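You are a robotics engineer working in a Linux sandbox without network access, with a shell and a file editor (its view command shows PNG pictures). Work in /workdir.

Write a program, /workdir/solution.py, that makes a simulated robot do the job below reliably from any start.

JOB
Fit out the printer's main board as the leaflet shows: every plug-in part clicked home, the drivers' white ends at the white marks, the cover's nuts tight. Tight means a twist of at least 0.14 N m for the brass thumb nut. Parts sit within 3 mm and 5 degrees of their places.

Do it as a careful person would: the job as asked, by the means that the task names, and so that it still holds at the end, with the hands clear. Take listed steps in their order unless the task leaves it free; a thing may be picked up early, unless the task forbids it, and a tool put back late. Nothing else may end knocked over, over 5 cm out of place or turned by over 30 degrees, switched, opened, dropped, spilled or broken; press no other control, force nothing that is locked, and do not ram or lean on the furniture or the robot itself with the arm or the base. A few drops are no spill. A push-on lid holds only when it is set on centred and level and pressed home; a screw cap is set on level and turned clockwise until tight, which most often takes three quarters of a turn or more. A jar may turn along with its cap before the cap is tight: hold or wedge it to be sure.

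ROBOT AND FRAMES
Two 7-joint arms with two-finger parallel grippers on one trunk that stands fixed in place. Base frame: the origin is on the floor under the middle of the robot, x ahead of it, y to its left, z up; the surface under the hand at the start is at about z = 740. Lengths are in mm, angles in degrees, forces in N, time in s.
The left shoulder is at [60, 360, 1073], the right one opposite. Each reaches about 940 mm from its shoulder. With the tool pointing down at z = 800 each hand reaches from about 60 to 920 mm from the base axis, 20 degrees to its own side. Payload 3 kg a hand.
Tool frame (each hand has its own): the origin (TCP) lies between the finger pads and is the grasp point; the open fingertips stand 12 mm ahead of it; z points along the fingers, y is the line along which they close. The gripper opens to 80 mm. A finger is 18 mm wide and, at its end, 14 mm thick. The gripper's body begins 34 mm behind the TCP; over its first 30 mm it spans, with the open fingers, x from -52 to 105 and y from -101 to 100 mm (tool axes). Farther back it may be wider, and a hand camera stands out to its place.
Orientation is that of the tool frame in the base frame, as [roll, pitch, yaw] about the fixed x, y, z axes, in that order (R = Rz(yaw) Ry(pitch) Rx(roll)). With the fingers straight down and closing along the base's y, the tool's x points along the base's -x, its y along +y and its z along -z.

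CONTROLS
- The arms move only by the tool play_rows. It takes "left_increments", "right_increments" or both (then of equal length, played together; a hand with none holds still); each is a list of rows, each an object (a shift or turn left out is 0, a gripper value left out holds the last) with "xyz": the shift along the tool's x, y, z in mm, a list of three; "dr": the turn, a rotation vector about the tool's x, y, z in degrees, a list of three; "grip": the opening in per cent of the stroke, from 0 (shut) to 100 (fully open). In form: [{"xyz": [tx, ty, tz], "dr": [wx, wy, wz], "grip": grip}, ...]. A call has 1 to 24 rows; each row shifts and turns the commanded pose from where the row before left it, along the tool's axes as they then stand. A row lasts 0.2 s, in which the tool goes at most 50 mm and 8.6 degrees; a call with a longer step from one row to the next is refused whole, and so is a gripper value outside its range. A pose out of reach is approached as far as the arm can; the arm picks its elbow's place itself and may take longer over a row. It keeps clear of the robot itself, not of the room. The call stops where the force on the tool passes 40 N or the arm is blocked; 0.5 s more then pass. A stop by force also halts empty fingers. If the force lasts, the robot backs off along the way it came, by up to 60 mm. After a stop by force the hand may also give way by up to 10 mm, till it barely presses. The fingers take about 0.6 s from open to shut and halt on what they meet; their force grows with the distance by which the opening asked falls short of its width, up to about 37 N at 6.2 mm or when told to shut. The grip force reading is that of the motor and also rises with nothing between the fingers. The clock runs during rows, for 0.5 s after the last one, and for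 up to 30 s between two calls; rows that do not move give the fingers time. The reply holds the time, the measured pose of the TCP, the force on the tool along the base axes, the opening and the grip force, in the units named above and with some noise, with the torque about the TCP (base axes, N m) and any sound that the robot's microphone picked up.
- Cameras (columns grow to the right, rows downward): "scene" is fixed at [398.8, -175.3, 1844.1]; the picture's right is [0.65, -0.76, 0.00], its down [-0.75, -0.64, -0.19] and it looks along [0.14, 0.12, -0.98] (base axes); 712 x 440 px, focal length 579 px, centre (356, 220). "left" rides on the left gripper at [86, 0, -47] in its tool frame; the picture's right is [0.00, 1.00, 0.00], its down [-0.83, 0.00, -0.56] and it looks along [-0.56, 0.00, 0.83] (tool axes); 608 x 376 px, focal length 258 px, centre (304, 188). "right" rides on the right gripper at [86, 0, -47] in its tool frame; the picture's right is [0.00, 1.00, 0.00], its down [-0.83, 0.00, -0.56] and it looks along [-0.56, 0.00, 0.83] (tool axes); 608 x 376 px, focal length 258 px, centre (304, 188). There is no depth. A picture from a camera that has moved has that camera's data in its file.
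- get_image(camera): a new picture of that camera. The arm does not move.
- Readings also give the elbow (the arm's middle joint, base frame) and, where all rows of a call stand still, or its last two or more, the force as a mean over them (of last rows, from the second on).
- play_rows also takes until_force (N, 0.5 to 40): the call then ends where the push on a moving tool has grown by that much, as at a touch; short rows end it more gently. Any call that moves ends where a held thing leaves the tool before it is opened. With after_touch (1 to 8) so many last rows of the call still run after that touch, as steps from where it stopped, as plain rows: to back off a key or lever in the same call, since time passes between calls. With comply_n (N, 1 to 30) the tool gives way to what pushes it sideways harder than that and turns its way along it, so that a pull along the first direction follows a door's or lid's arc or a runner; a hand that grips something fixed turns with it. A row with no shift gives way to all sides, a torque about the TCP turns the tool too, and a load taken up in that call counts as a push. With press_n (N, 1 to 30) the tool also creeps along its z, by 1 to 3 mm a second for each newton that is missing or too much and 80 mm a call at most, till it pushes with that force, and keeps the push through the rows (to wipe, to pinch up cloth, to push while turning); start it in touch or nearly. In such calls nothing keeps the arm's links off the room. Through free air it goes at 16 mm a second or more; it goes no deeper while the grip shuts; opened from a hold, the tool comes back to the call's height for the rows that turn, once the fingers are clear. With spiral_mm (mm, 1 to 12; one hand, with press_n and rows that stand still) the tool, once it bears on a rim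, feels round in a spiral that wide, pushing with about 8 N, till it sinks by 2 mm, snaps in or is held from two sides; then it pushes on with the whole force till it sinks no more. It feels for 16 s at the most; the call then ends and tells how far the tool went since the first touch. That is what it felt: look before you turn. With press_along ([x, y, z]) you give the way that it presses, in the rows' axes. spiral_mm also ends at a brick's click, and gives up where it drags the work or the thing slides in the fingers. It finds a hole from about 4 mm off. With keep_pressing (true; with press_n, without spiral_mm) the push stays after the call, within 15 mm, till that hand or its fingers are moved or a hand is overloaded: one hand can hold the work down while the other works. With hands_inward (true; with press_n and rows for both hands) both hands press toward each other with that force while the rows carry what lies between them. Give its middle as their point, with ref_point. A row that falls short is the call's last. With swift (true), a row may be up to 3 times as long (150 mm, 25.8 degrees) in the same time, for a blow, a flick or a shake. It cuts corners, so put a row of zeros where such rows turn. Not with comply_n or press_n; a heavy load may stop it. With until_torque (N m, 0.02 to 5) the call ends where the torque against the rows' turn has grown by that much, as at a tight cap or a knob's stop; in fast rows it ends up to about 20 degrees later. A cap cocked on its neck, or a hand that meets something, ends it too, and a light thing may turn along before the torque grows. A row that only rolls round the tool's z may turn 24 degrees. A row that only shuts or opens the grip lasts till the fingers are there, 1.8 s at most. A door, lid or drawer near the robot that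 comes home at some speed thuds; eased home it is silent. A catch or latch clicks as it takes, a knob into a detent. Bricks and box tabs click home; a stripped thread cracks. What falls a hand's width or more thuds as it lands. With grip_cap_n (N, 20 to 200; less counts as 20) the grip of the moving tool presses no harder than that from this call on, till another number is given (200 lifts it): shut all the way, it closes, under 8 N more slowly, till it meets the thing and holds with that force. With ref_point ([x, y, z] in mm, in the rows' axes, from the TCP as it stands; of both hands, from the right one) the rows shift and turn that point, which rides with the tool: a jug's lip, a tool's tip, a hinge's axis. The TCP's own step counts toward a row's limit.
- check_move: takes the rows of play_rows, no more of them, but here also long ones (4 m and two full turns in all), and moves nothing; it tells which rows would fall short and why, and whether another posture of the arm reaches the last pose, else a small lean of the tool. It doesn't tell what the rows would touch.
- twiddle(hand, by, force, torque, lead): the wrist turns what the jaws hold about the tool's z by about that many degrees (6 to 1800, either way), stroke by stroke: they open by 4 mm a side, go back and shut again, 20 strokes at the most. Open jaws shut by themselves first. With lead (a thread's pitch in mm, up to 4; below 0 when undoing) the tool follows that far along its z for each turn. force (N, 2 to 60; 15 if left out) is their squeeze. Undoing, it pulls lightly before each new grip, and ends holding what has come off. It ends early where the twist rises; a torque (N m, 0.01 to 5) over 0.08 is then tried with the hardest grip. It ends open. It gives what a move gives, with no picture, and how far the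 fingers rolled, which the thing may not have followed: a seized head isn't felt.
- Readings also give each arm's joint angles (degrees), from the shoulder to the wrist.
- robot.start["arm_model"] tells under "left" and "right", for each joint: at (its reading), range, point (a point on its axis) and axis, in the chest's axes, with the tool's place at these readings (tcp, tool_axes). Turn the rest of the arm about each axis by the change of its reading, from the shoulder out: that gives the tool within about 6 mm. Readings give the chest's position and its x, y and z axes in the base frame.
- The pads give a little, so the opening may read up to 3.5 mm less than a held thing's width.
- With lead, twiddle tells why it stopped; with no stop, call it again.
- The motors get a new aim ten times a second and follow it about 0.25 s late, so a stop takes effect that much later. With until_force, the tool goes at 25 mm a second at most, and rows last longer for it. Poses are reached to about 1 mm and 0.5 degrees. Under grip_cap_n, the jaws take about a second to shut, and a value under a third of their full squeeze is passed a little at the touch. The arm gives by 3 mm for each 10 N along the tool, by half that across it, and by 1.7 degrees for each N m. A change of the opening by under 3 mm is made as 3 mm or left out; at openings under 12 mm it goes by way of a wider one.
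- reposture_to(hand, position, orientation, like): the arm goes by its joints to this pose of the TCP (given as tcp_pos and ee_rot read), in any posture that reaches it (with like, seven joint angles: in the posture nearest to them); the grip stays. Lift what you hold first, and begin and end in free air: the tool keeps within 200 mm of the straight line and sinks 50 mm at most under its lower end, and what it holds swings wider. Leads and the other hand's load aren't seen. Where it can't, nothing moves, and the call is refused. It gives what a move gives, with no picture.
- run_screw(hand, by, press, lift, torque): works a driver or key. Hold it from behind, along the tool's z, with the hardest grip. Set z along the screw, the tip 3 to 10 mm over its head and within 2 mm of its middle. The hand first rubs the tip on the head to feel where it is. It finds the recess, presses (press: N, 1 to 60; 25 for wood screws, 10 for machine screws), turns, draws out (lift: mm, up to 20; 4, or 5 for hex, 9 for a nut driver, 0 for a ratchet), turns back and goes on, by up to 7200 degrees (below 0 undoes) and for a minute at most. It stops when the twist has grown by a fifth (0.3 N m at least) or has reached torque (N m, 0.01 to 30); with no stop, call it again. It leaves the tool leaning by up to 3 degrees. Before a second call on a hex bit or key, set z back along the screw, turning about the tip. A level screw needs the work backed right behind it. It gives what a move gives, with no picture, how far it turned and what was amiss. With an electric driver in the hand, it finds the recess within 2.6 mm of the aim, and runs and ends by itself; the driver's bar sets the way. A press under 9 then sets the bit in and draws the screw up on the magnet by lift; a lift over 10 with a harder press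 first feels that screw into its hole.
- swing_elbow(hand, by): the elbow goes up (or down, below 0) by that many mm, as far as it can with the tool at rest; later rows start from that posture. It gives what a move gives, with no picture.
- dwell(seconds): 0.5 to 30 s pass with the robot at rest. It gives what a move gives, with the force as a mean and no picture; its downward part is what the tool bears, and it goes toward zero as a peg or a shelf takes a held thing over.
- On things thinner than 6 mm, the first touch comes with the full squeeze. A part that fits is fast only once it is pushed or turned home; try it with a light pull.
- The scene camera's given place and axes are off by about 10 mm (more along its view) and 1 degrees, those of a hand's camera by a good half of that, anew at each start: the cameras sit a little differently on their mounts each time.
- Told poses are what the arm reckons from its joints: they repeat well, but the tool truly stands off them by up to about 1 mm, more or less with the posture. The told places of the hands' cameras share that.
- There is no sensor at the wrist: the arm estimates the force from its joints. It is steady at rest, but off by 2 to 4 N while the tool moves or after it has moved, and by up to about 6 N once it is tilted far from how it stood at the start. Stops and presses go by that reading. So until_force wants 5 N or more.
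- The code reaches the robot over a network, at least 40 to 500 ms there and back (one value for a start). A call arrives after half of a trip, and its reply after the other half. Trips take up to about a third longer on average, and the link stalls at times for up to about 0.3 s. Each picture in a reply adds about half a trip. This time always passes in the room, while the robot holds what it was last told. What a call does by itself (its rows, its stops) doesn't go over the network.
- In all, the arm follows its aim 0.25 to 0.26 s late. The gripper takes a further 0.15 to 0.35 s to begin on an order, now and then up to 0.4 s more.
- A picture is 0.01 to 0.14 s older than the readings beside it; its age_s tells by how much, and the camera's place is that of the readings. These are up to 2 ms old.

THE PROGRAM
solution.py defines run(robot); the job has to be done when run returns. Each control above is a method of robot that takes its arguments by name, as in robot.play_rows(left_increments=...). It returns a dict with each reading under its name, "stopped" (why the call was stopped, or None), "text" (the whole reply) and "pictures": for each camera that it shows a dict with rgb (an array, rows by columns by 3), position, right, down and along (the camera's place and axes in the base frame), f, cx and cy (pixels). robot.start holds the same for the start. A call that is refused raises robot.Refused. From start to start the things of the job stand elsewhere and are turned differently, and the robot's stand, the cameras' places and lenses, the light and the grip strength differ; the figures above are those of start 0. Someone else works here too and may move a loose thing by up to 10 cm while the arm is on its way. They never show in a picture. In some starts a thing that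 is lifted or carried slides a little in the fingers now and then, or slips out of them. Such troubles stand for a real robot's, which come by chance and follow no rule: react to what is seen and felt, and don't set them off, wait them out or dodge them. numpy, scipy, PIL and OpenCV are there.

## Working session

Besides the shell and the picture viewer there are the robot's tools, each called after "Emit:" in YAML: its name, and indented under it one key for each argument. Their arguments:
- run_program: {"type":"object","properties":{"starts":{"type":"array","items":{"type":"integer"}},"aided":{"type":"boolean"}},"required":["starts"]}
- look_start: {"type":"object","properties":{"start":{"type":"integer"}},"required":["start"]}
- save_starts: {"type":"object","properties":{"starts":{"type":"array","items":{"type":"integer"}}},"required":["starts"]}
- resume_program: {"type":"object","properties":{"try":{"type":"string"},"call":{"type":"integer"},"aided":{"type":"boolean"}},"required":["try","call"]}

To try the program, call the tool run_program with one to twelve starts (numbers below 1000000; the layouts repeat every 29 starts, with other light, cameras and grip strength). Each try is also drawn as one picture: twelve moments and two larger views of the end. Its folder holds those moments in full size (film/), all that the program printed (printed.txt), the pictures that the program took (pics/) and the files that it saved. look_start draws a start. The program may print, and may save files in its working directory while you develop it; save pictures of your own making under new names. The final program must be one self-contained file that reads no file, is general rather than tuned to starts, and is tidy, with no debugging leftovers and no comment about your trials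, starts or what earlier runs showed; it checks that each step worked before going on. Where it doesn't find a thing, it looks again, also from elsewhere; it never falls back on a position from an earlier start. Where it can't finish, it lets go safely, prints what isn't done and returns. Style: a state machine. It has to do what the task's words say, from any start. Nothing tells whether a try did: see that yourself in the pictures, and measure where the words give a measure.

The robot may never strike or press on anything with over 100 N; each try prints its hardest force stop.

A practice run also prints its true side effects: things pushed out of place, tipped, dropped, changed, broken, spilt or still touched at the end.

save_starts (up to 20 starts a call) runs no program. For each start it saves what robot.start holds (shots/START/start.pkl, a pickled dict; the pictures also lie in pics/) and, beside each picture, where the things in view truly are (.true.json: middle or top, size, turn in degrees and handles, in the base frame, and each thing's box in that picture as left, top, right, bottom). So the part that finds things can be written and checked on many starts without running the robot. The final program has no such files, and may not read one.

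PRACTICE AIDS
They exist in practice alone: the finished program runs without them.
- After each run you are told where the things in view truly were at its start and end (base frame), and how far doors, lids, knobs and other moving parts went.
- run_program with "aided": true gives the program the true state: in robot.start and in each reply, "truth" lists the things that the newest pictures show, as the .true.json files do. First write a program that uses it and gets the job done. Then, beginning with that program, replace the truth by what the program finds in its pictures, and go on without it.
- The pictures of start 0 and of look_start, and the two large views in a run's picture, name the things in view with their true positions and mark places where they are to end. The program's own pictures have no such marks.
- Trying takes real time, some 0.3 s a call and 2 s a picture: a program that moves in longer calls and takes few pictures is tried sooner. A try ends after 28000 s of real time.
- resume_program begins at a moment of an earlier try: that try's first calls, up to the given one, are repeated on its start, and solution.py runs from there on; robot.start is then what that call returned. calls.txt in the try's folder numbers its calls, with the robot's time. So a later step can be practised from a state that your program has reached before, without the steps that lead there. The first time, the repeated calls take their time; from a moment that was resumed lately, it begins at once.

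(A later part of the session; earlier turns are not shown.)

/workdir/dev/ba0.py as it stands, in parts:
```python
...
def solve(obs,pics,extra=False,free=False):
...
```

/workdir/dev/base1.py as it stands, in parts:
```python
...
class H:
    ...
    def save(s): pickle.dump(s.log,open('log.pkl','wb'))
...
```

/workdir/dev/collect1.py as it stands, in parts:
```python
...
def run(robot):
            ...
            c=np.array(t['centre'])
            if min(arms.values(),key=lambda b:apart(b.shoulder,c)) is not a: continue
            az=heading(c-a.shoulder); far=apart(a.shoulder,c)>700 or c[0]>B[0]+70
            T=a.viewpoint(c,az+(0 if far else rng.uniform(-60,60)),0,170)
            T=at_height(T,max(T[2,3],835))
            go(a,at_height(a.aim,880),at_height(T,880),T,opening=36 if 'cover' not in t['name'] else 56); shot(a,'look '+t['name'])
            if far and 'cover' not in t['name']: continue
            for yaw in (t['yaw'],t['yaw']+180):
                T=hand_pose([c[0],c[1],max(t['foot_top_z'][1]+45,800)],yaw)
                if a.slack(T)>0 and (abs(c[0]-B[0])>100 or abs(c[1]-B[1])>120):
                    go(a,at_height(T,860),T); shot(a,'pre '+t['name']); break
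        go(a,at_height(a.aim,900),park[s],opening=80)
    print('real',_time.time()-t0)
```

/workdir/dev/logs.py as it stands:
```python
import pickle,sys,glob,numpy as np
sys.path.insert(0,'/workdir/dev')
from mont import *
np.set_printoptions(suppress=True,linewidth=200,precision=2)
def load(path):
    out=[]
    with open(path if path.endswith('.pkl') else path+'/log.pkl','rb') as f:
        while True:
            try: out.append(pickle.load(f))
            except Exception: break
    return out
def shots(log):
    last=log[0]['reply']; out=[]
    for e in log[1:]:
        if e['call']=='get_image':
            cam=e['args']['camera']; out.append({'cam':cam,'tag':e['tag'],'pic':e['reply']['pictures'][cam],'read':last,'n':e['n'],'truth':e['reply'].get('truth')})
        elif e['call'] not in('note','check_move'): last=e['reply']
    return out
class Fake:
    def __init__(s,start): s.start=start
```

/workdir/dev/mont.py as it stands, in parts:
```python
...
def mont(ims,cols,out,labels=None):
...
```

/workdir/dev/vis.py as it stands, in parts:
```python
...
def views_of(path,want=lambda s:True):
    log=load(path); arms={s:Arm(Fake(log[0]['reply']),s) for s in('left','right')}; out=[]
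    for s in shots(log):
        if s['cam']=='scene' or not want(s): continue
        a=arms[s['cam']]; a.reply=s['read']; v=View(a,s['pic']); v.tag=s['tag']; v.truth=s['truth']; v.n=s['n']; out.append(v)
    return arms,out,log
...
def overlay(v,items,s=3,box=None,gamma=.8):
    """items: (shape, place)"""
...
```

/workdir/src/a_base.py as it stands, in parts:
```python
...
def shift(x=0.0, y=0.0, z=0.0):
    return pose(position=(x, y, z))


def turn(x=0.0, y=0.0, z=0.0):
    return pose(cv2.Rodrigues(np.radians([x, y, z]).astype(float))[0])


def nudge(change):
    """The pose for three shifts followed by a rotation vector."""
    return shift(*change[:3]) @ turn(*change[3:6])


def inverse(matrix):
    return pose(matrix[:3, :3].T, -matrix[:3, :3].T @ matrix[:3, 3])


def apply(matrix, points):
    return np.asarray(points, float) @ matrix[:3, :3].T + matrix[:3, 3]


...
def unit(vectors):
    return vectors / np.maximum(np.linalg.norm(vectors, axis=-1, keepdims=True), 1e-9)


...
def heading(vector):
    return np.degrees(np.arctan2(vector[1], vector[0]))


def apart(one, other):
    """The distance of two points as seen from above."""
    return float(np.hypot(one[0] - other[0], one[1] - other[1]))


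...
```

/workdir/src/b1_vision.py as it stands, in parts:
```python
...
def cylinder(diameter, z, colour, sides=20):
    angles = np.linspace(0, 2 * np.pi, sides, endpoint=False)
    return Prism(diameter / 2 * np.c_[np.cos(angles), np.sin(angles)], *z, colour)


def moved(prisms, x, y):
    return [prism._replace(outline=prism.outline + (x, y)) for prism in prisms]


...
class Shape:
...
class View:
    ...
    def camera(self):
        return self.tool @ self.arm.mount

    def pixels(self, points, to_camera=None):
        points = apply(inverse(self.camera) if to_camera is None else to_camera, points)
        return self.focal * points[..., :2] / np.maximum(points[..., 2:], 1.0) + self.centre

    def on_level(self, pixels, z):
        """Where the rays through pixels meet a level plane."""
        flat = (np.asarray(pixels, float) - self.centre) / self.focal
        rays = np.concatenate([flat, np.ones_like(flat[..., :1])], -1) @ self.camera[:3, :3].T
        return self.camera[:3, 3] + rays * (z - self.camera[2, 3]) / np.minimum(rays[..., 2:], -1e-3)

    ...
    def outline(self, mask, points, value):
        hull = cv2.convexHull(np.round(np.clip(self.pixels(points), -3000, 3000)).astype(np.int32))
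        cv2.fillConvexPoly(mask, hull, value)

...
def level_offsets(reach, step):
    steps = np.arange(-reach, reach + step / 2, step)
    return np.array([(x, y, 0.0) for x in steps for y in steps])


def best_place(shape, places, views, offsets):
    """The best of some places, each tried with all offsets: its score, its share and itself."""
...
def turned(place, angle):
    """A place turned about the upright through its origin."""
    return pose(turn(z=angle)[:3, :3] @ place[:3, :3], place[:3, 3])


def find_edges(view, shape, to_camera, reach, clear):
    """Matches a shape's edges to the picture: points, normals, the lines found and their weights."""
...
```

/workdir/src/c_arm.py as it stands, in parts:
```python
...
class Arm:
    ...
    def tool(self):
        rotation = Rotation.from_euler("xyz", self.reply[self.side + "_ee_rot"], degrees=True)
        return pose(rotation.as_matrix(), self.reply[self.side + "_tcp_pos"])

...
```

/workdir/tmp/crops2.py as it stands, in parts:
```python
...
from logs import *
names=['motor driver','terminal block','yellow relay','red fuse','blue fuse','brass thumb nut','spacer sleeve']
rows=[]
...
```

View /workdir/tmp/m.png

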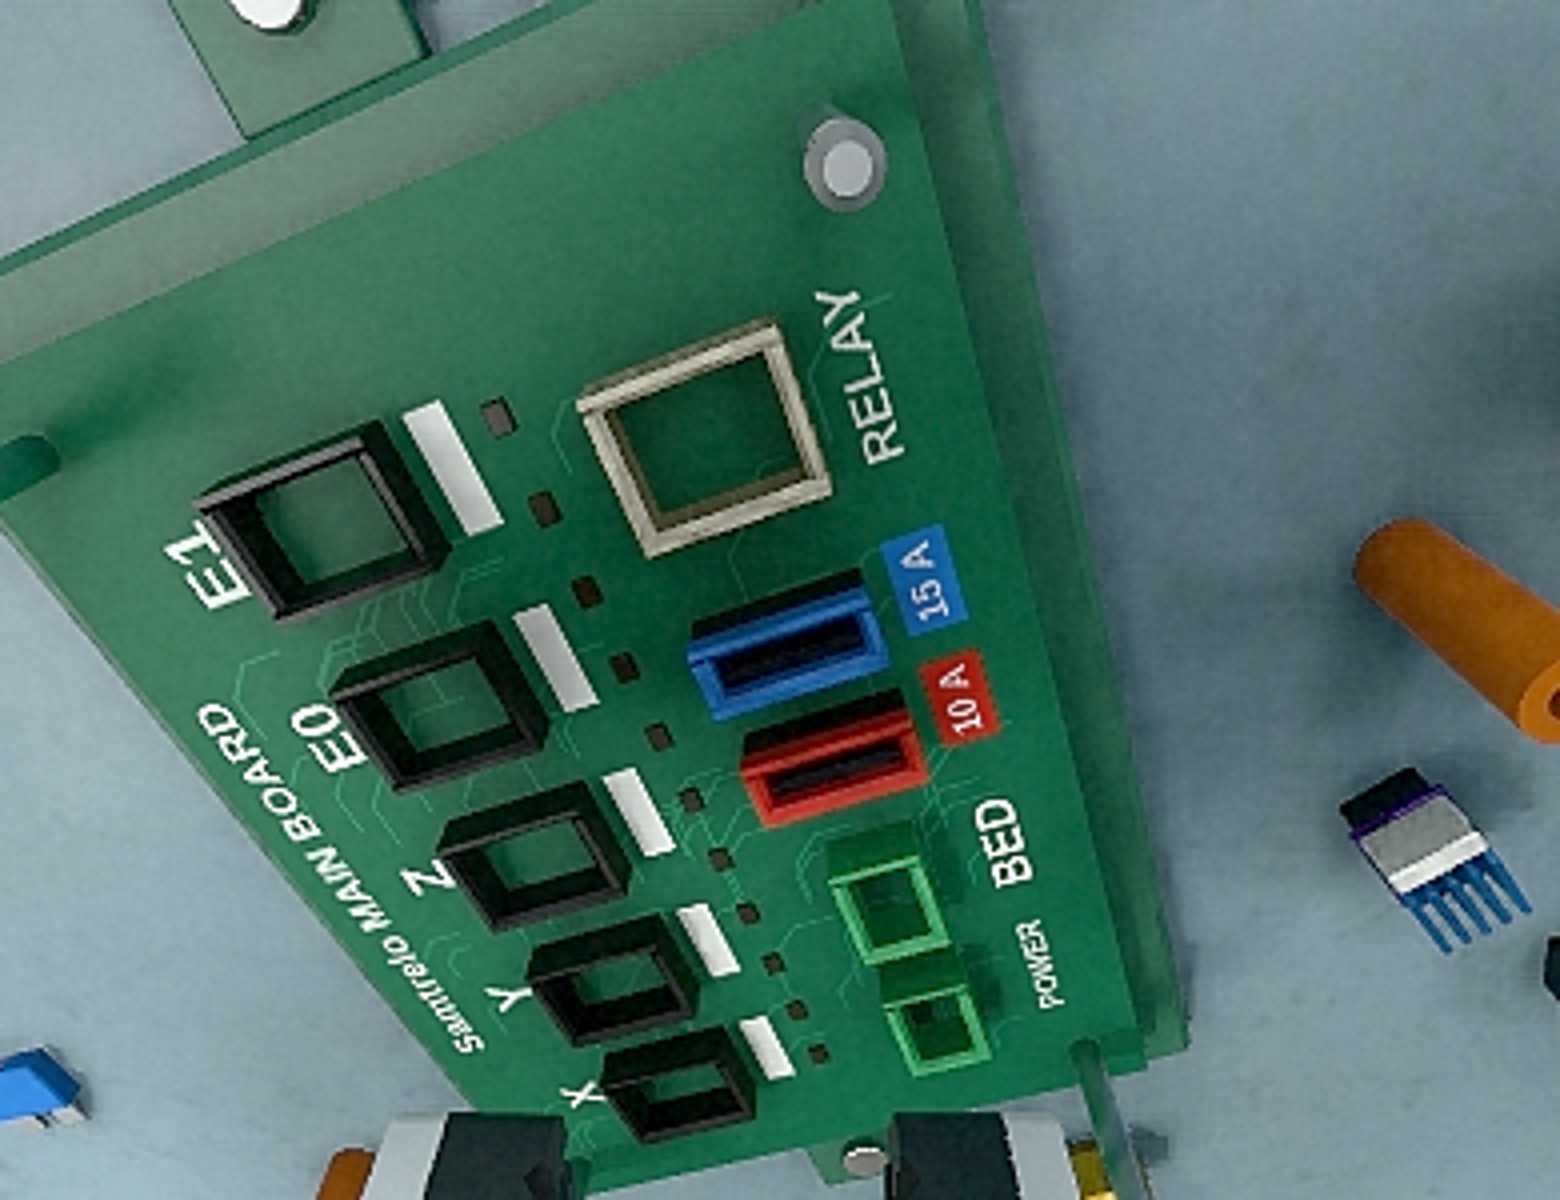

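```bash
cd /workdir; cat > dev/dims.py <<'E'
from vis import *
def face_ids(shape,points):
    """for each point: (face index, normal) of up to two faces it lies on"""
    d=points@shape.planes[:,:3].T+shape.planes[:,3]
    inside=np.maximum.reduceat(d,shape.first_planes,1)<1e-6
    owner=np.repeat(np.arange(len(shape.prisms)),np.diff(np.r_[shape.first_planes,len(shape.planes)]))
    on=(abs(d)<1e-6)&inside[:,owner]
    cnt=np.add.reduceat(on.astype(int),shape.first_planes,1)
    return on&(cnt[:,owner]>=2)
def regrow(shape,delta,pitch):
    out=[]
    for p,k in zip(shape.prisms,shape.first_planes):
        n=len(p.outline); d=delta[k:k+n+2]
        if n==4:
            x0,y0=p.outline[0]; x1,y1=p.outline[2]
            out.append(box((x0-d[3],x1+d[1]),(y0-d[0],y1+d[2]),(p.low-d[5],max(p.high+d[4],p.low-d[5]+0.05)),p.colour))
        else:
            c=p.outline.mean(0); r=np.linalg.norm(p.outline[0]-c)
            N=shape.planes[k:k+n,:2]; sol=np.linalg.lstsq(np.c_[N,np.ones(n)],d[:n],rcond=None)[0]
            out.append(p._replace(outline=c+sol[:2]+(p.outline-c)*(r+sol[2])/r,low=p.low-d[n+1],high=p.high+d[n]))
    return Shape(out,pitch)
def show(shape):
    for p in shape.prisms:
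        lo,hi=p.outline.min(0),p.outline.max(0)
        print('c (%.2f %.2f) size (%.2f %.2f) z (%.2f %.2f)'%(*(lo+hi)/2,*(hi-lo),p.low,p.high),'RED ORANGE YELLOW GREEN BLUE PALE DARK ANY'.split()[p.colour],len(p.outline))
def joint(shape,groups,spreads,reach,fixed=(),prior=1.0):
    """groups: list of (values, [(view, where)]). Returns face offsets; updates values in place."""
    F=len(shape.planes); H=np.eye(F)/prior**2; g=np.zeros(F); back=[]; stats=[]
    for f in fixed: H[f,f]+=1e9
    spreads=np.array(spreads,float)
    for values,sights in groups:
        A=[];B=[];R=[];W=[]
        for view,where in sights:
            T=where(values); pts,nrm,lines,w=find_edges(view,shape,T,reach,view.clear)
            if not len(pts): continue
            m=lambda P,T: np.sum(view.pixels(P,T)*nrm,1)-lines
            r=m(pts,T); A.append(np.stack([(m(pts,where(values+s))-r)/.01 for s in .01*np.eye(len(values))],1))
            G=np.stack([(m(pts+s,T)-r)/.01 for s in .01*np.eye(3)],1)
            b=(G@shape.planes[:,:3].T)*face_ids(shape,pts)
            for p,k in zip(shape.prisms,shape.first_planes):
                n=len(p.outline)
                if n>4:
                    two=(b[:,k:k+n]!=0).sum(1)==2; b[two,k:k+n]*=.5
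            B.append(b); R.append(r); W.append(w/(1+(r/(.4*reach))**2)**2)
        if not A: back.append(None); continue
        A,B,R,W=map(np.concatenate,(A,B,R,W)); stats.append((W*R**2).sum()/W.sum())
        AA=np.linalg.inv((A.T*W)@A+np.diag(spreads**-2)); AB=(A.T*W)@B; ar=(A.T*W)@R+values/spreads**2
        H+=(B.T*W)@B-AB.T@AA@AB; g+=(B.T*W)@R-AB.T@AA@ar; back.append((AA,AB,ar))
    delta=-np.linalg.solve(H,g)
    for (values,_),bk in zip(groups,back):
        if bk: values-=bk[0]@(bk[2]+bk[1]@delta)
    return delta,np.sqrt(np.mean(stats))
E
cat > tmp/bdims.py <<'E'
import sys; sys.path.insert(0,'dev')
from dims import *
res=pickle.load(open('tmp/cal.pkl','rb'))
pr=[box(136,184,(-16.3,-8.3),GREEN),box(120,170,(-8.3,0),GREEN),box(24,232,(-16.3,-12.3),GREEN)]
for p in DRIVER_SOCKETS: pr+=moved([box(22.8,17.6,(0,7),DARK)],*p)+moved([box((1,6),16,(0,.1),PALE)],0,p[1])
for p in TERMINAL_SOCKETS: pr+=moved([box(14,19,(0,9),GREEN)],*p)
for p,c in((RED_SOCKET,RED),(BLUE_SOCKET,BLUE)): pr+=moved([box(24.5,10.5,(0,9.2),c)],*p)+moved([box(8,14,(0,.1),c)],-47,p[1])
pr+=moved([box(24,20,(0,7.5),PALE)],*RELAY_SOCKET)
for p in POSTS: pr+=moved([cylinder(5,(0,50),ANY,8)],*p)
S=Shape(pr,3.)
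groups=[];keys=[]
for st in [0,2,4,6,7,13,16,20,22,25,27]:
    arms,V,log=views_of(f'runs/014_start{st}',lambda s:s['tag']=='cal')
    for v in V: v.colours=None
    for s,a in arms.items():
        m,b=res[st,s]
        def where(v,m=m,b=b): return lambda x: inverse(v.tool@m@nudge(x[:6]))@b@shift(*x[6:9])@turn(z=x[9])
        groups.append((np.zeros(10),[(v,where(v)) for v in V if v.arm is a])); keys.append((st,s))
for reach in(4,4,3,3,3,2,2,2,2):
    fixed=[S.first_planes[1]+4,S.first_planes[1]+5]+[k+len(p.outline)+1 for p,k in zip(S.prisms[3:],S.first_planes[3:])]+[k+4 for p,k in zip(S.prisms,S.first_planes) if p.high<.2]
    d,rms=joint(S,groups,[5,5,5,1,1,1,5,5,5,2],reach,fixed,.3); S=regrow(S,d,3.); print(reach,rms,abs(d).max())
show(S)
for k,(x,_) in zip(keys,groups):
    b=res[k][1]@shift(*x[6:9])@turn(z=x[9]); print(k,b[:3,3],round(heading(b[:3,0]),2),end='; ')
v=groups[0][1][2]; v2=groups[1][1][-1]
x=groups[1][0]; vv=v2[0]; vv.arm.mount=res[0,'right'][0]@nudge(x[:6]); b=res[0,'right'][1]@shift(*x[6:9])@turn(z=x[9])
overlay(vv,[(S,b)],3,(90,0,520,330)).save('tmp/m.png')
E
time python tmp/bdims.py
```

```text
4 0.5845340268443159 0.9355519264821889
4 0.5368205839482263 0.3478353874373207
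3 0.4433510893171581 0.12076777990654895
3 0.44148219319380805 0.12092873400021067
3 0.4414531320922855 0.12198189775279257
2 0.3503905448541833 0.09941365141936608
2 0.34674123706006826 0.09490100512903152
2 0.34443081238670575 0.09798146521359644
2 0.3429620938599721 0.09903913779437892
c (-0.02 -0.10) size (136.93 186.63) z (-15.53 -8.30) GREEN 4
c (-0.23 -0.06) size (120.09 169.94) z (-8.30 -0.00) GREEN 4
c (-0.15 -0.04) size (23.62 233.34) z (-15.70 -12.30) GREEN 4
c (19.81 55.94) size (22.43 17.51) z (0.00 7.05) DARK 4
c (3.22 55.81) size (5.43 16.39) z (0.00 0.10) PALE 4
c (19.85 28.04) size (22.45 17.29) z (-0.00 6.87) DARK 4
c (3.23 27.83) size (5.43 16.34) z (0.00 0.10) PALE 4
c (19.87 0.00) size (22.47 17.26) z (-0.00 6.79) DARK 4
c (3.25 -0.15) size (5.41 16.37) z (0.00 0.10) PALE 4
c (19.88 -28.03) size (22.48 17.29) z (0.00 6.79) DARK 4
c (3.25 -28.13) size (5.41 16.38) z (0.00 0.10) PALE 4
c (19.88 -55.97) size (22.48 17.34) z (0.00 6.78) DARK 4
c (3.26 -56.13) size (5.42 16.37) z (0.00 0.10) PALE 4
c (-28.14 51.87) size (13.86 18.88) z (0.00 8.81) GREEN 4
c (-28.14 23.90) size (13.87 18.94) z (0.00 8.84) GREEN 4
c (-28.08 -3.09) size (24.02 10.73) z (0.00 9.47) RED 4
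c (-47.23 -3.12) size (8.69 14.79) z (0.00 0.10) RED 4
c (-28.09 -22.07) size (23.85 10.55) z (0.00 9.34) BLUE 4
c (-47.22 -22.18) size (8.32 14.31) z (0.00 0.10) BLUE 4
c (-28.10 -50.06) size (23.97 20.02) z (0.00 7.34) PALE 4
c (49.79 74.97) size (4.80 4.80) z (-0.00 49.94) ANY 8
c (49.87 -75.06) size (4.79 4.79) z (-0.00 49.77) ANY 8
c (-50.20 74.89) size (4.92 4.92) z (-0.00 49.86) ANY 8
c (-50.13 -75.06) size (4.86 4.86) z (-0.00 49.93) ANY 8
(0, 'left') [ 630.21 -119.87  756.6 ] 0.22; (0, 'right') [ 630.29 -119.91  756.24] -0.11; (2, 'left') [ 630.95 -120.02  756.43] -0.21; (2, 'right') [ 630.68 -119.74  757.08] -0.48; (4, 'left') [680.23  30.46 756.65] -0.35; (4, 'right') [679.89  30.64 758.5 ] 0.58; (6, 'left') [ 629.94 -169.66  755.86] -0.21; (6, 'right') [ 629.98 -169.58  755.82] 0.09; (7, 'left') [ 630.46 -119.84  756.58] 0.19; (7, 'right') [ 630.32 -119.51  754.92] 0.15; (13, 'left') [630.27 -19.81 756.41] 0.43; (13, 'right') [630.09 -19.8  756.59] -0.13; (16, 'left') [ 680.57 -169.66  758.36] -0.54; (16, 'right') [ 680.52 -169.88  756.49] 0.07; (20, 'left') [630.24 -19.58 756.5 ] 0.14; (20, 'right') [630.3  -20.75 756.53] 0.07; (22, 'left') [ 630.62 -119.96  756.87] -0.56; (22, 'right') [ 630.82 -120.27  756.  ] -0.31; (25, 'left') [630.09 -69.89 757.17] 0.07; (25, 'right') [629.72 -69.82 755.97] 0.18; (27, 'left') [ 629.98 -169.88  755.68] -0.7; (27, 'right') [ 630.04 -169.65  756.55] -0.22; 
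real	0m23.267s
user	0m41.780s
sys	0m0.980s
```

View /workdir/tmp/m.png

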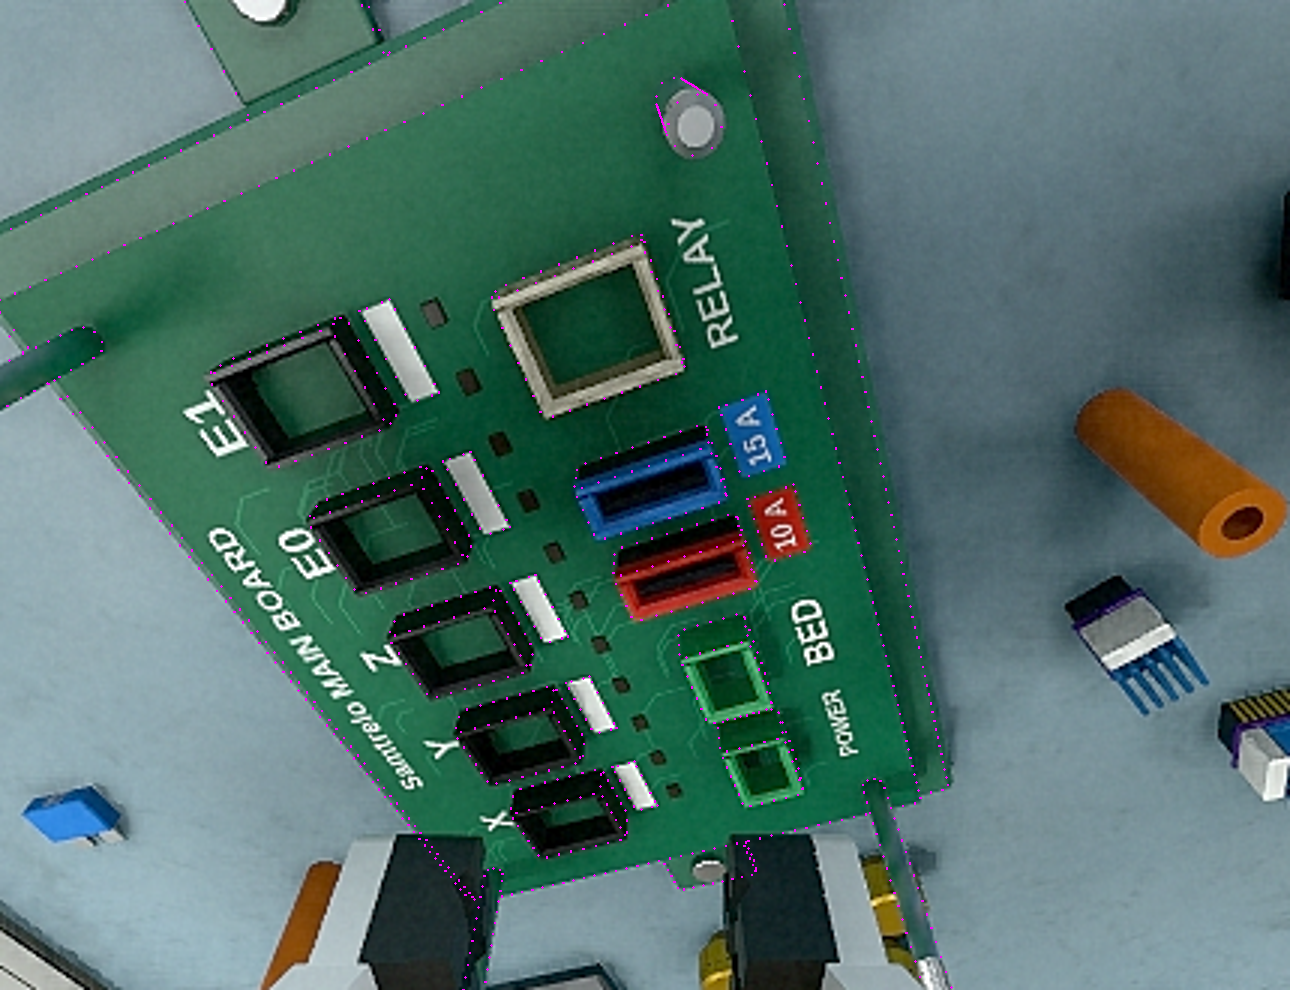

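```bash
cd /workdir; sed -i 's/if p.high<.2\]/if 0<p.high<.2]/; s/box(136,184,(-16.3,-8.3),GREEN),box(120,170,(-8.3,0),GREEN),box(24,232,(-16.3,-12.3),GREEN)/box(136,186,(-16,-8),GREEN),box(120,170,(-1.6,0),GREEN),box(24,234,(-16,-12),GREEN)/; s/fixed=\[S.first_planes\[1\]+4,S.first_planes\[1\]+5\]/fixed=[S.first_planes[1]+4]/' tmp/bdims.py
cat >> tmp/bdims.py <<'E'
for k,(x,_) in zip(keys,groups): res[k]=(res[k][0]@nudge(x[:6]),res[k][1]@shift(*x[6:9])@turn(z=x[9]))
pickle.dump(res,open('tmp/cal2.pkl','wb'))
E
python tmp/bdims.py | sed -n '9,13p'
cat > tmp/pdims.py <<'E'
import sys; sys.path.insert(0,'dev')
from dims import *
res=pickle.load(open('tmp/cal2.pkl','rb'))
M={'motor driver':[box(13,18,(0,7),DARK),box(15,20,(7,8.6),ANY),box(13,(-10,-6),(8.6,17),PALE),box(14,(-5.5,9),(8.6,22),BLUE)],
 'terminal block':[box(14,9,(0,9),GREEN),box(16,12,(9,23),GREEN)],
 'yellow relay':[box(15,19,(0,7),DARK),box(17,21,(7,26),YELLOW)],
 'red fuse':[box(5,19,(7,20),RED),box(4,(-7.5,-2),(0,7),PALE),box(4,(2,7.5),(0,7),PALE)],
 'brass thumb nut':[cylinder(19,(0,16),YELLOW)],
 'spacer sleeve':[cylinder(12,(0,40),ORANGE)],
 'fan cover':[box(170,120,(0,3),ANY),box(40,40,(3,24),DARK)]}
G={n:[] for n in M}
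for st in [0,2,4,6,7,13,16,20,22,25,27]:
    arms,V,log=views_of(f'runs/014_start{st}',lambda s:s['tag'][:3] in('loo','pre'))
    for s,a in arms.items(): a.mount=res[st,s][0]
    for v in V: v.colours=None
    for t in log[0]['reply']['truth']:
        n=t['name'].replace('blue','red')
        if n not in M: continue
        c=np.array(t['centre'])
        if t['foot_top_z'][0]>740.5 or t['tilt']!=(90 if 'fuse' in n else 0): continue
        for s,a in arms.items():
            b=res[st,s][1]; off=b[:3,3]-[round(b[0,3],-1),round(b[1,3],-1),756]; tz=740+off[2]
            vs=[v for v in V if v.arm is a and np.linalg.norm(v.camera[:3,3]-c)<260 and (abs(v.pixels(c)-[304,170])<[240,150]).all() and any(u['name']==t['name'] and apart(u['centre'],c)<2 for u in v.truth)]
            if len(vs)<2: continue
            P=shift(c[0]+off[0],c[1]+off[1],tz)@turn(z=t['yaw'])
            if 'fuse' in n: P=P@shift(-10,0,2.5)@turn(y=90)
            def where(v,P=P): return lambda x: inverse(v.camera)@shift(*x[:3])@turned(P,x[3])
            G[n].append((np.zeros(4),[(v,where(v)) for v in vs],P))
ims=[]
for n,pr in M.items():
    S=Shape(pr,1. if 'cover' not in n else 3.); groups=[g[:2] for g in G[n]]
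    for reach in(5,4,3,3,2,2,2):
        d,rms=joint(S,groups,[.15,.15,.05,.3],reach,[S.first_planes[0]+len(pr[0].outline)+1] if 'fuse' not in n else [],.5); S=regrow(S,d,1. if 'cover' not in n else 3.)
    X=np.array([g[0] for g in groups]); print(n,len(groups),'rms %.2f'%rms,X.mean(0),X.std(0)); show(S)
    if 'cover' not in n:
      for x,sg,P in G[n][:2]:
        for v,w in sg[-2:]:
            Q=shift(*x[:3])@turned(P,x[3]); u=v.pixels(apply(Q,S.corners)).mean(0).astype(int)
            ims.append(overlay(v,[(S,Q)],4,(u[0]-35,u[1]-35,u[0]+35,u[1]+35)))
mont(ims,6,'tmp/m.png')
E
time python tmp/pdims.py
```

```text
2 0.3414301595396137 0.09974075706625782
c (-0.13 -0.12) size (136.42 186.20) z (-15.46 -7.88) GREEN 4
c (-0.18 -0.07) size (119.92 169.69) z (-0.63 -0.00) GREEN 4
c (-0.13 -0.08) size (23.61 233.05) z (-15.60 -12.35) GREEN 4
c (19.80 55.83) size (22.39 17.45) z (0.00 7.09) DARK 4
motor driver 69 rms 0.43 [-0.14 -0.19  0.01  0.06] [0.37 0.29 0.04 0.17]
c (-0.00 0.03) size (12.36 17.36) z (0.00 6.97) DARK 4
c (-0.02 0.38) size (15.04 19.64) z (7.74 8.62) ANY 4
c (-0.01 -7.64) size (13.77 4.26) z (9.36 19.33) PALE 4
c (0.02 1.74) size (13.43 14.45) z (8.29 21.05) BLUE 4
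terminal block 24 rms 0.38 [-0.09 -0.19  0.    0.  ] [0.29 0.29 0.02 0.13]
c (0.07 0.02) size (13.49 8.55) z (0.00 9.07) GREEN 4
c (0.01 0.01) size (15.12 12.14) z (9.76 22.05) GREEN 4
yellow relay 11 rms 0.40 [-0.03 -0.08  0.01 -0.05] [0.4  0.27 0.03 0.16]
c (0.12 -0.14) size (14.35 18.42) z (0.00 7.11) DARK 4
c (0.22 -0.13) size (16.69 20.64) z (7.79 24.95) YELLOW 4
red fuse 20 rms 0.36 [-0.08 -0.32 -0.   -0.03] [0.3  0.28 0.04 0.21]
c (0.21 -0.07) size (4.28 18.64) z (6.70 19.61) RED 4
c (-0.16 -4.70) size (0.18 5.35) z (0.33 6.78) PALE 4
c (-0.10 4.54) size (0.20 5.27) z (0.43 6.84) PALE 4
brass thumb nut 12 rms 0.48 [ 0.05 -0.16 -0.    0.  ] [0.12 0.2  0.03 0.01]
c (-0.02 -0.02) size (19.10 19.10) z (-0.00 14.84) YELLOW 20
spacer sleeve 44 rms 0.36 [-0.06 -0.2  -0.01  0.  ] [0.4  0.32 0.03 0.04]
c (-0.12 0.02) size (12.08 12.08) z (-0.00 39.58) ORANGE 20
fan cover 10 rms 0.32 [-0.11 -0.16  0.   -0.1 ] [0.29 0.39 0.04 0.24]
c (-0.11 0.07) size (169.70 119.62) z (0.00 3.63) ANY 4
c (-0.11 0.08) size (39.63 39.55) z (3.84 23.23) DARK 4
real	0m16.421s
user	0m19.925s
sys	0m1.564s
```

View /workdir/tmp/m.png

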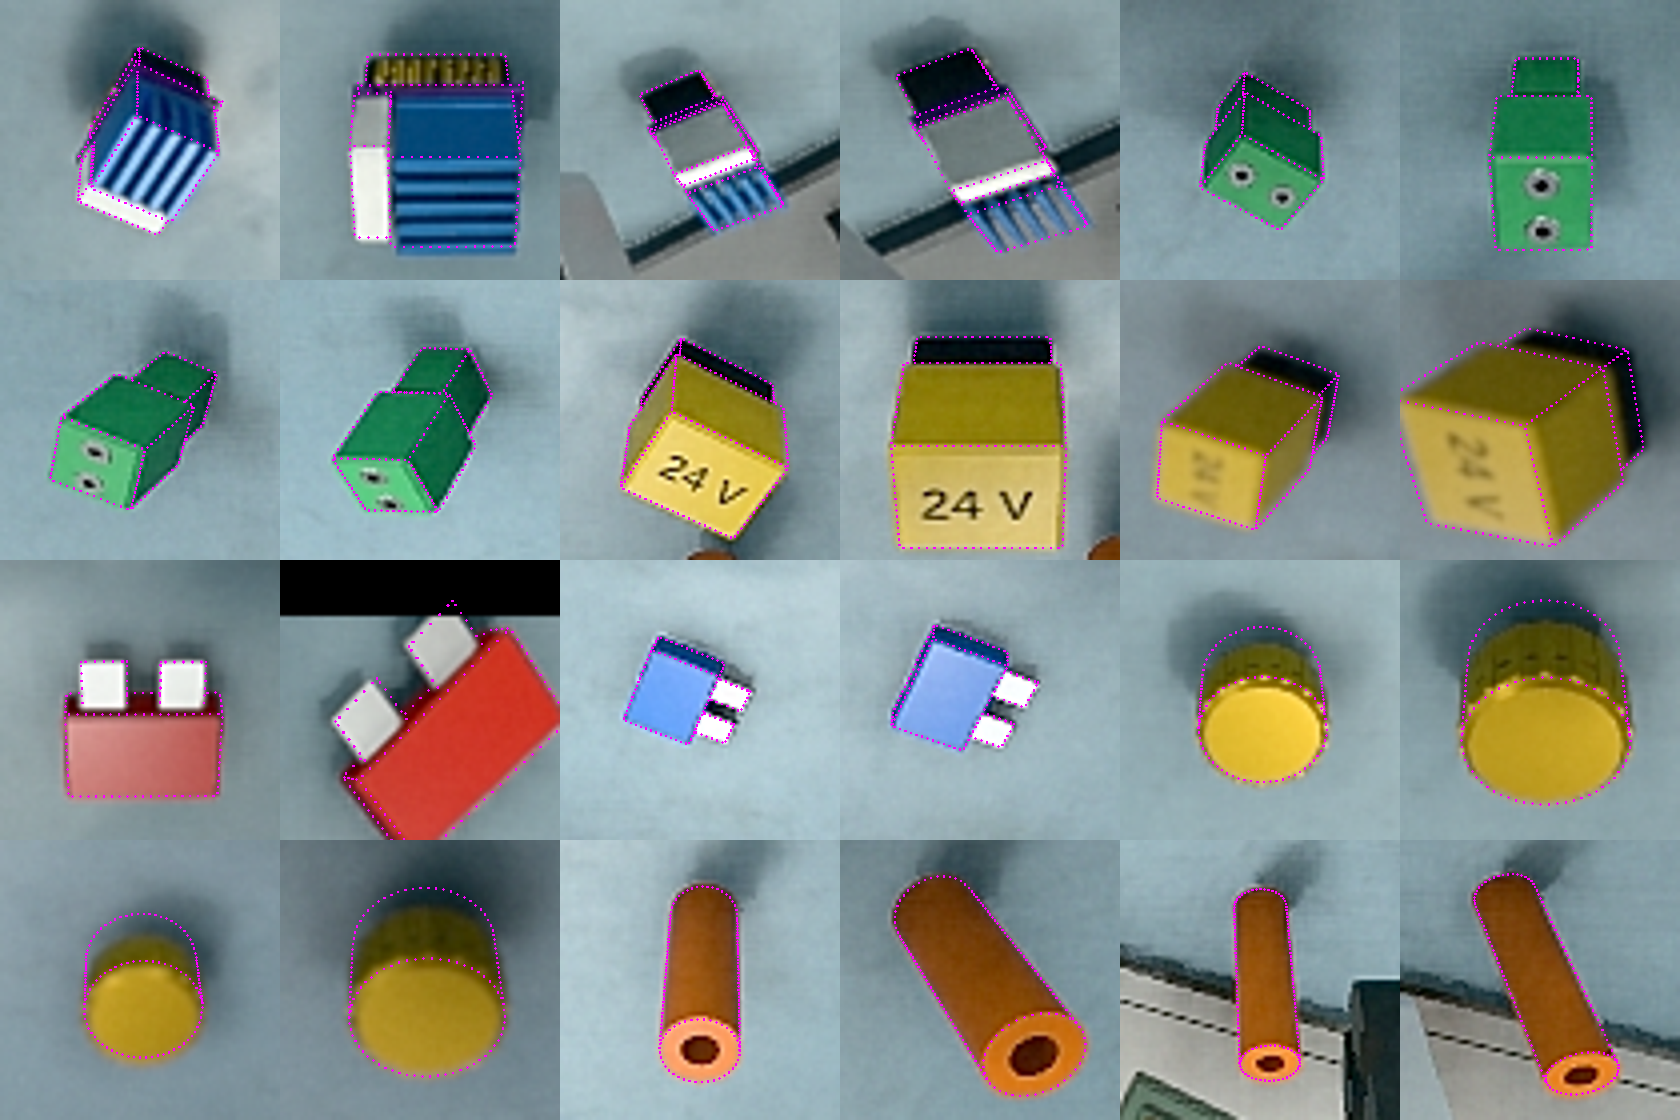

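```bash
cd /workdir; cat > tmp/ov.py <<'E'
import sys; sys.path.insert(0,'dev')
from vis import *
res=pickle.load(open('tmp/cal2.pkl','rb'))
ims=[]
for st in (0,):
    arms,V,log=views_of(f'runs/014_start{st}',lambda s:s['tag']=='survey')
    for s,a in arms.items(): a.mount=res[st,s][0]
    ims+=[v.rgb.astype('uint8') for v in V]
mont(ims,3,'tmp/m.png',list(range(8)))
E
python tmp/ov.py
```

```text
(no output)
```

View /workdir/tmp/m.png

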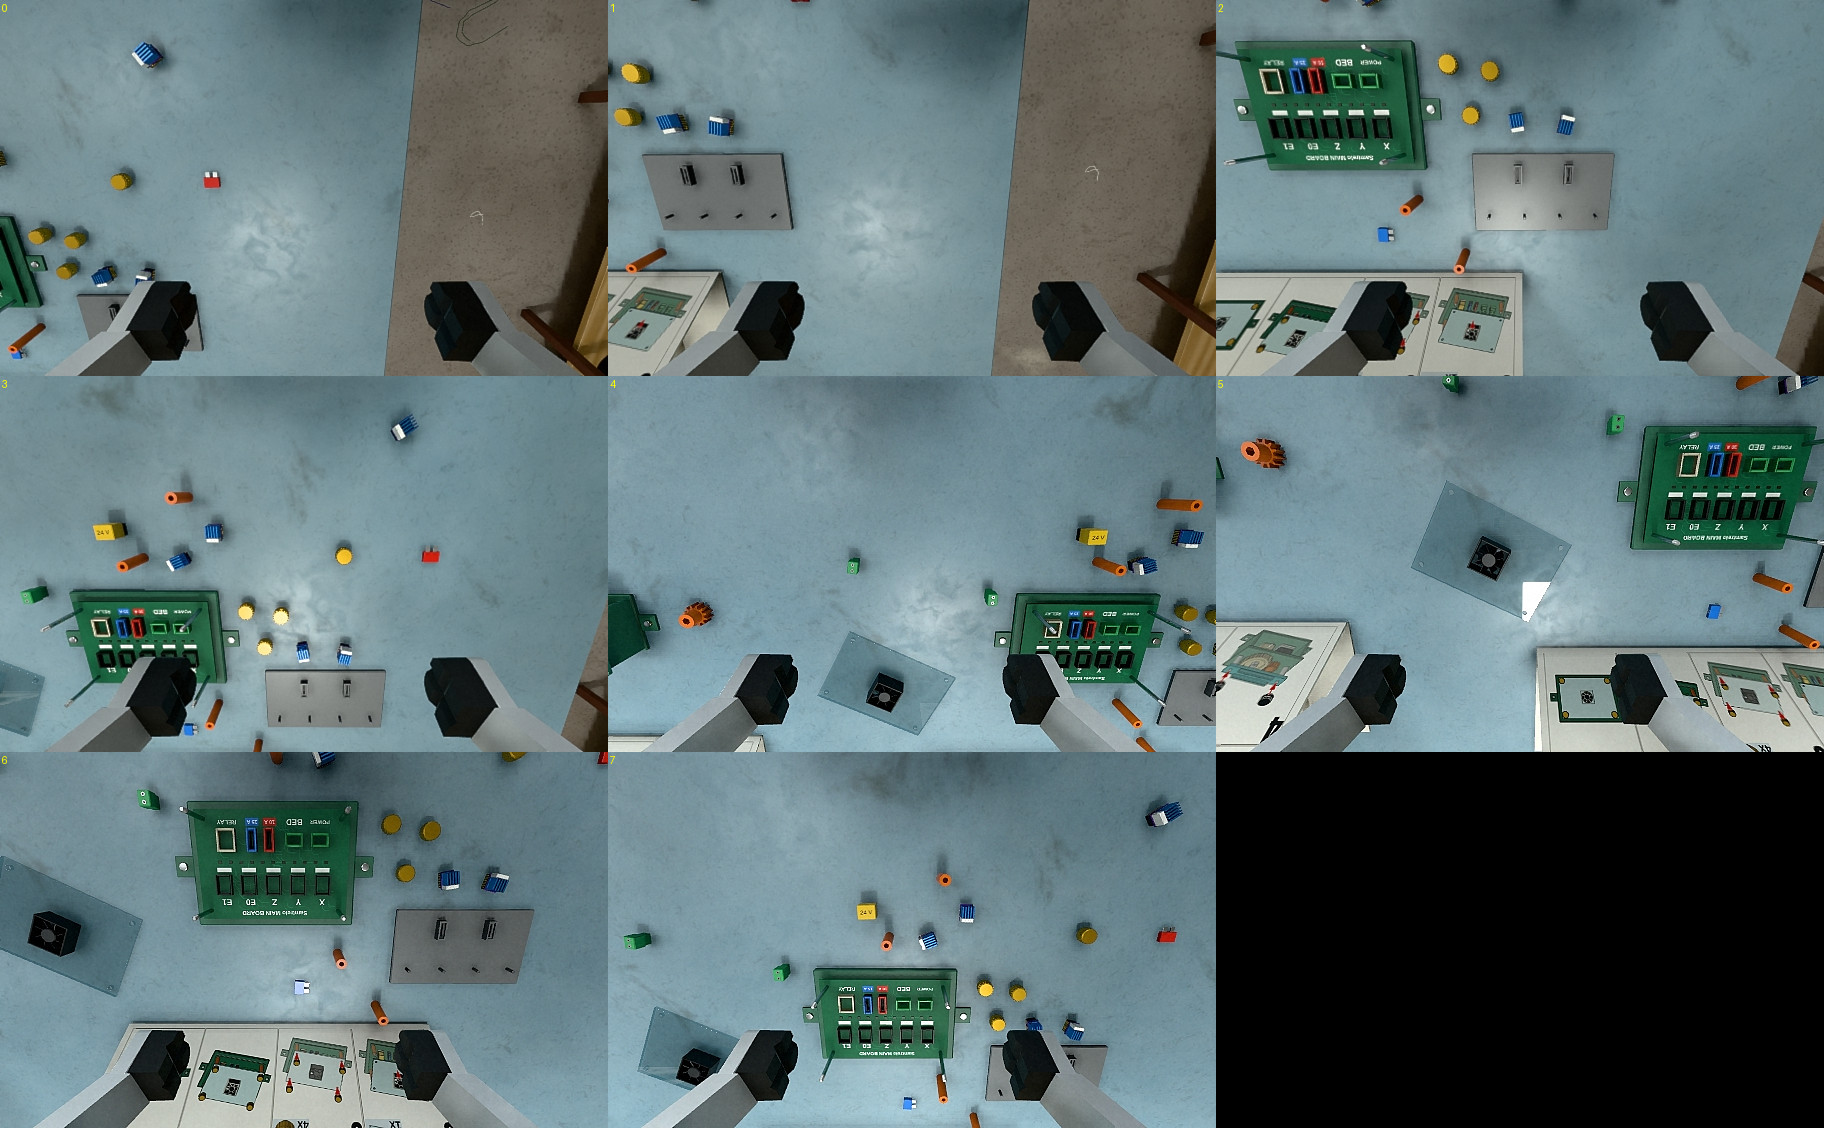

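```bash
cd /workdir; cat > tmp/leaf.py <<'E'
import sys; sys.path.insert(0,'dev')
from dims import *
res=pickle.load(open('tmp/cal2.pkl','rb'))
st=0
arms,V,log=views_of(f'runs/014_start{st}')
for s,a in arms.items(): a.mount=res[st,s][0]
S=[v for v in V if v.tag=='survey']
print('base',S[2].on_level([1523-1216,273],740),S[5].on_level([1538-1216,648-376],740),S[6].on_level([134,1022-752],740),S[6].on_level([426,1022-752],740))
print('tray',S[2].on_level([[1472-1216,154],[1614-1216,154],[1607-1216,229],[1476-1216,229]],746))
print('slots/pegs',S[2].on_level([[1518-1216,174],[1568-1216,174],[1489-1216,216],[1524-1216,216],[1560-1216,216],[1594-1216,216]],752))
def ray(v,u):
    return v.camera[:3,3],unit(v.on_level(u,740)-v.camera[:3,3])
# lean from side edge in view 6: intersect with plane y=const
for v,u,y in((S[6],[69,1127-752],S[6].on_level([134,1022-752],740)[1]),(S[6],[478,1127-752],S[6].on_level([426,1022-752],740)[1])):
    o,d=ray(v,np.array(u,float)); print(o+d*(y-o[1])/d[1])
p=log[0]['reply']['pictures']['scene']; R=np.array([p['right'],p['down'],p['along']]).T; o=np.array(p['position'])
def sc(u,z):
    d=R@[(u[0]-p['cx'])/p['f'],(u[1]-p['cy'])/p['f'],1]; return o+d*(z-o[2])/d[2]
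print([sc((566,204),740)],[sc((711,98),z).round() for z in(900,950,1000,1050)])
ims=[]
for v in V:
    if v.tag[:3] in('loo','pre'):
        c=np.array([735,115,746.]); u=v.pixels(c)
        if np.linalg.norm(v.camera[:3,3]-c)<230 and (abs(u-[304,170])<[200,140]).all(): ims.append(v.rgb.astype('uint8'))
mont(ims[:4],2,'tmp/m.png')
E
python tmp/leaf.py
```

```text
base [848.04  92.87 740.  ] [ 846.38 -327.85  740.  ] [ 844.51 -327.69  740.  ] [843.39  88.78 740.  ]
tray [[682.1   31.47 746.  ]
 [681.76 199.59 746.  ]
 [778.54 200.52 746.  ]
 [778.98  31.88 746.  ]]
slots/pegs [[704.88  86.02 752.  ]
 [704.75 145.32 752.  ]
 [758.49  49.96 752.  ]
 [758.38  93.49 752.  ]
 [758.27 138.24 752.  ]
 [758.16 180.48 752.  ]]
[ 889.62 -327.69  858.62]
[879.91  88.78 864.72]
[array([ 848.53, -330.53,  740.  ])] [array([1097., -387.,  900.]), array([1060., -376.,  950.]), array([1023., -365., 1000.]), array([ 986., -353., 1050.])]
```

View /workdir/tmp/m.png

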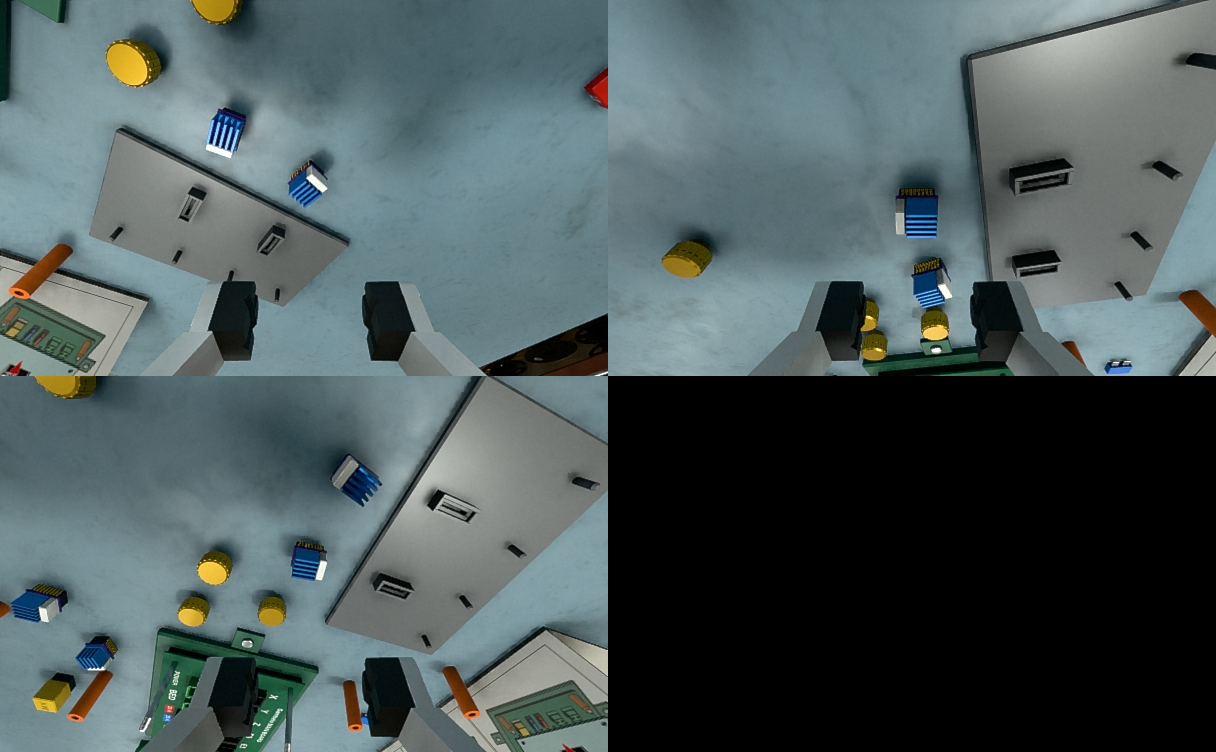

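```bash
cd /workdir; cat > tmp/tdims.py <<'E'
import sys; sys.path.insert(0,'dev')
from dims import *
res=pickle.load(open('tmp/cal2.pkl','rb'))
pr=[box(97,169,(0,6),PALE)]
for y in(-30,30): pr+=moved([box(24,10,(6,14),ANY)],-25,y)
for y in(-66,-22,22,66): pr+=moved([cylinder(4,(6,20),ANY,8)],28,y)
S=Shape(pr,2.); groups=[]
for st in [0,4,16,25]:
    arms,V,log=views_of(f'runs/014_start{st}')
    for s,a in arms.items(): a.mount=res[st,s][0]
    b=res[st,'left'][1]; P=b@shift(100,235,-16.3)
    vs=[v for v in V if v.arm.side=='left' and np.linalg.norm(v.camera[:3,3]-P[:3,3])<330 and (abs(v.pixels(P[:3,3])-[304,170])<[260,170]).all()]
    sc,sh,P=best_place(S,[turned(P,a) for a in range(-10,11,2)],vs,level_offsets(12,3)); print(st,len(vs),sh,(P-b)[:3,3],heading(P[:3,0]))
    def where(v,P=P): return lambda x: inverse(v.camera)@shift(*x[:3])@turned(P,x[3])
    groups.append((np.zeros(4),[(v,where(v)) for v in vs]))
for reach in(6,5,4,3,3,2,2,2):
    d,rms=joint(S,groups,[3,3,.05,3],reach,[k+len(p.outline)+1 for p,k in zip(S.prisms,S.first_planes)],1); S=regrow(S,d,2.)
print(rms); show(S)
E
python tmp/tdims.py; sed -i "s/'brass thumb nut':\[cylinder(19,(0,16),YELLOW)\]/'brass thumb nut':[cylinder(10,(0,6),YELLOW),cylinder(19,(6,15),YELLOW)]/" tmp/pdims.py; python tmp/pdims.py | grep -A2 nut
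```

```text
0 6 0.9452660474803837 [102.04 235.41 -16.3 ] 0.23468231862364256
4 5 0.9129727314977458 [101.36 234.42 -16.3 ] 1.668827623947118
16 3 0.8696411220587592 [102.47 233.93 -16.3 ] -0.604141399078579
25 7 0.8539350553616964 [ 87.94 226.02 -16.3 ] 4.01366738658499
0.4263606286346229
c (0.52 -0.59) size (97.42 168.90) z (0.00 5.51) PALE 4
c (-25.52 -30.11) size (22.61 8.59) z (6.00 14.23) ANY 4
c (-25.18 29.74) size (22.87 8.93) z (6.00 13.67) ANY 4
c (28.02 -66.45) size (3.22 3.22) z (6.00 20.02) ANY 8
c (27.76 -22.42) size (3.46 3.46) z (6.00 21.19) ANY 8
c (27.67 21.66) size (3.36 3.36) z (6.00 18.68) ANY 8
c (28.22 65.63) size (3.64 3.64) z (6.00 18.68) ANY 8
brass thumb nut 12 rms 0.44 [ 0.14 -0.23 -0.    0.  ] [0.16 0.26 0.03 0.01]
c (-0.20 0.42) size (10.72 10.72) z (-0.00 6.00) YELLOW 20
c (-0.05 -0.06) size (19.40 19.40) z (4.87 14.58) YELLOW 20
```

```bash
cd /workdir; cat > tmp/ov.py <<'E'
import sys; sys.path.insert(0,'dev')
from vis import *
res=pickle.load(open('tmp/cal2.pkl','rb'))
ims=[]
for st in (0,7):
    arms,V,log=views_of(f'runs/014_start{st}',lambda s:s['tag'] in('survey',) or s['tag'][:3]=='pre')
    for s,a in arms.items(): a.mount=res[st,s][0]
    for v in (V[0],[v for v in V if v.tag[0]=='p'][0]):
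        g=v.gap/2
        S=Shape([box(18,(g,g+9),(-9,11),DARK),box(18,(g+9,g+14),(-9,11),DARK)],1.5)
        u=v.pixels(apply(v.tool,[9,g+6,0])).astype(int)
        box_=(u[0]-50,262,u[0]+60,376)
        ims+=[overlay(v,[],4,box_,.55),overlay(v,[(S,v.tool)],4,box_,.55)]
mont(ims,4,'tmp/m.png')
E
python tmp/ov.py
```

```text
(no output)
```

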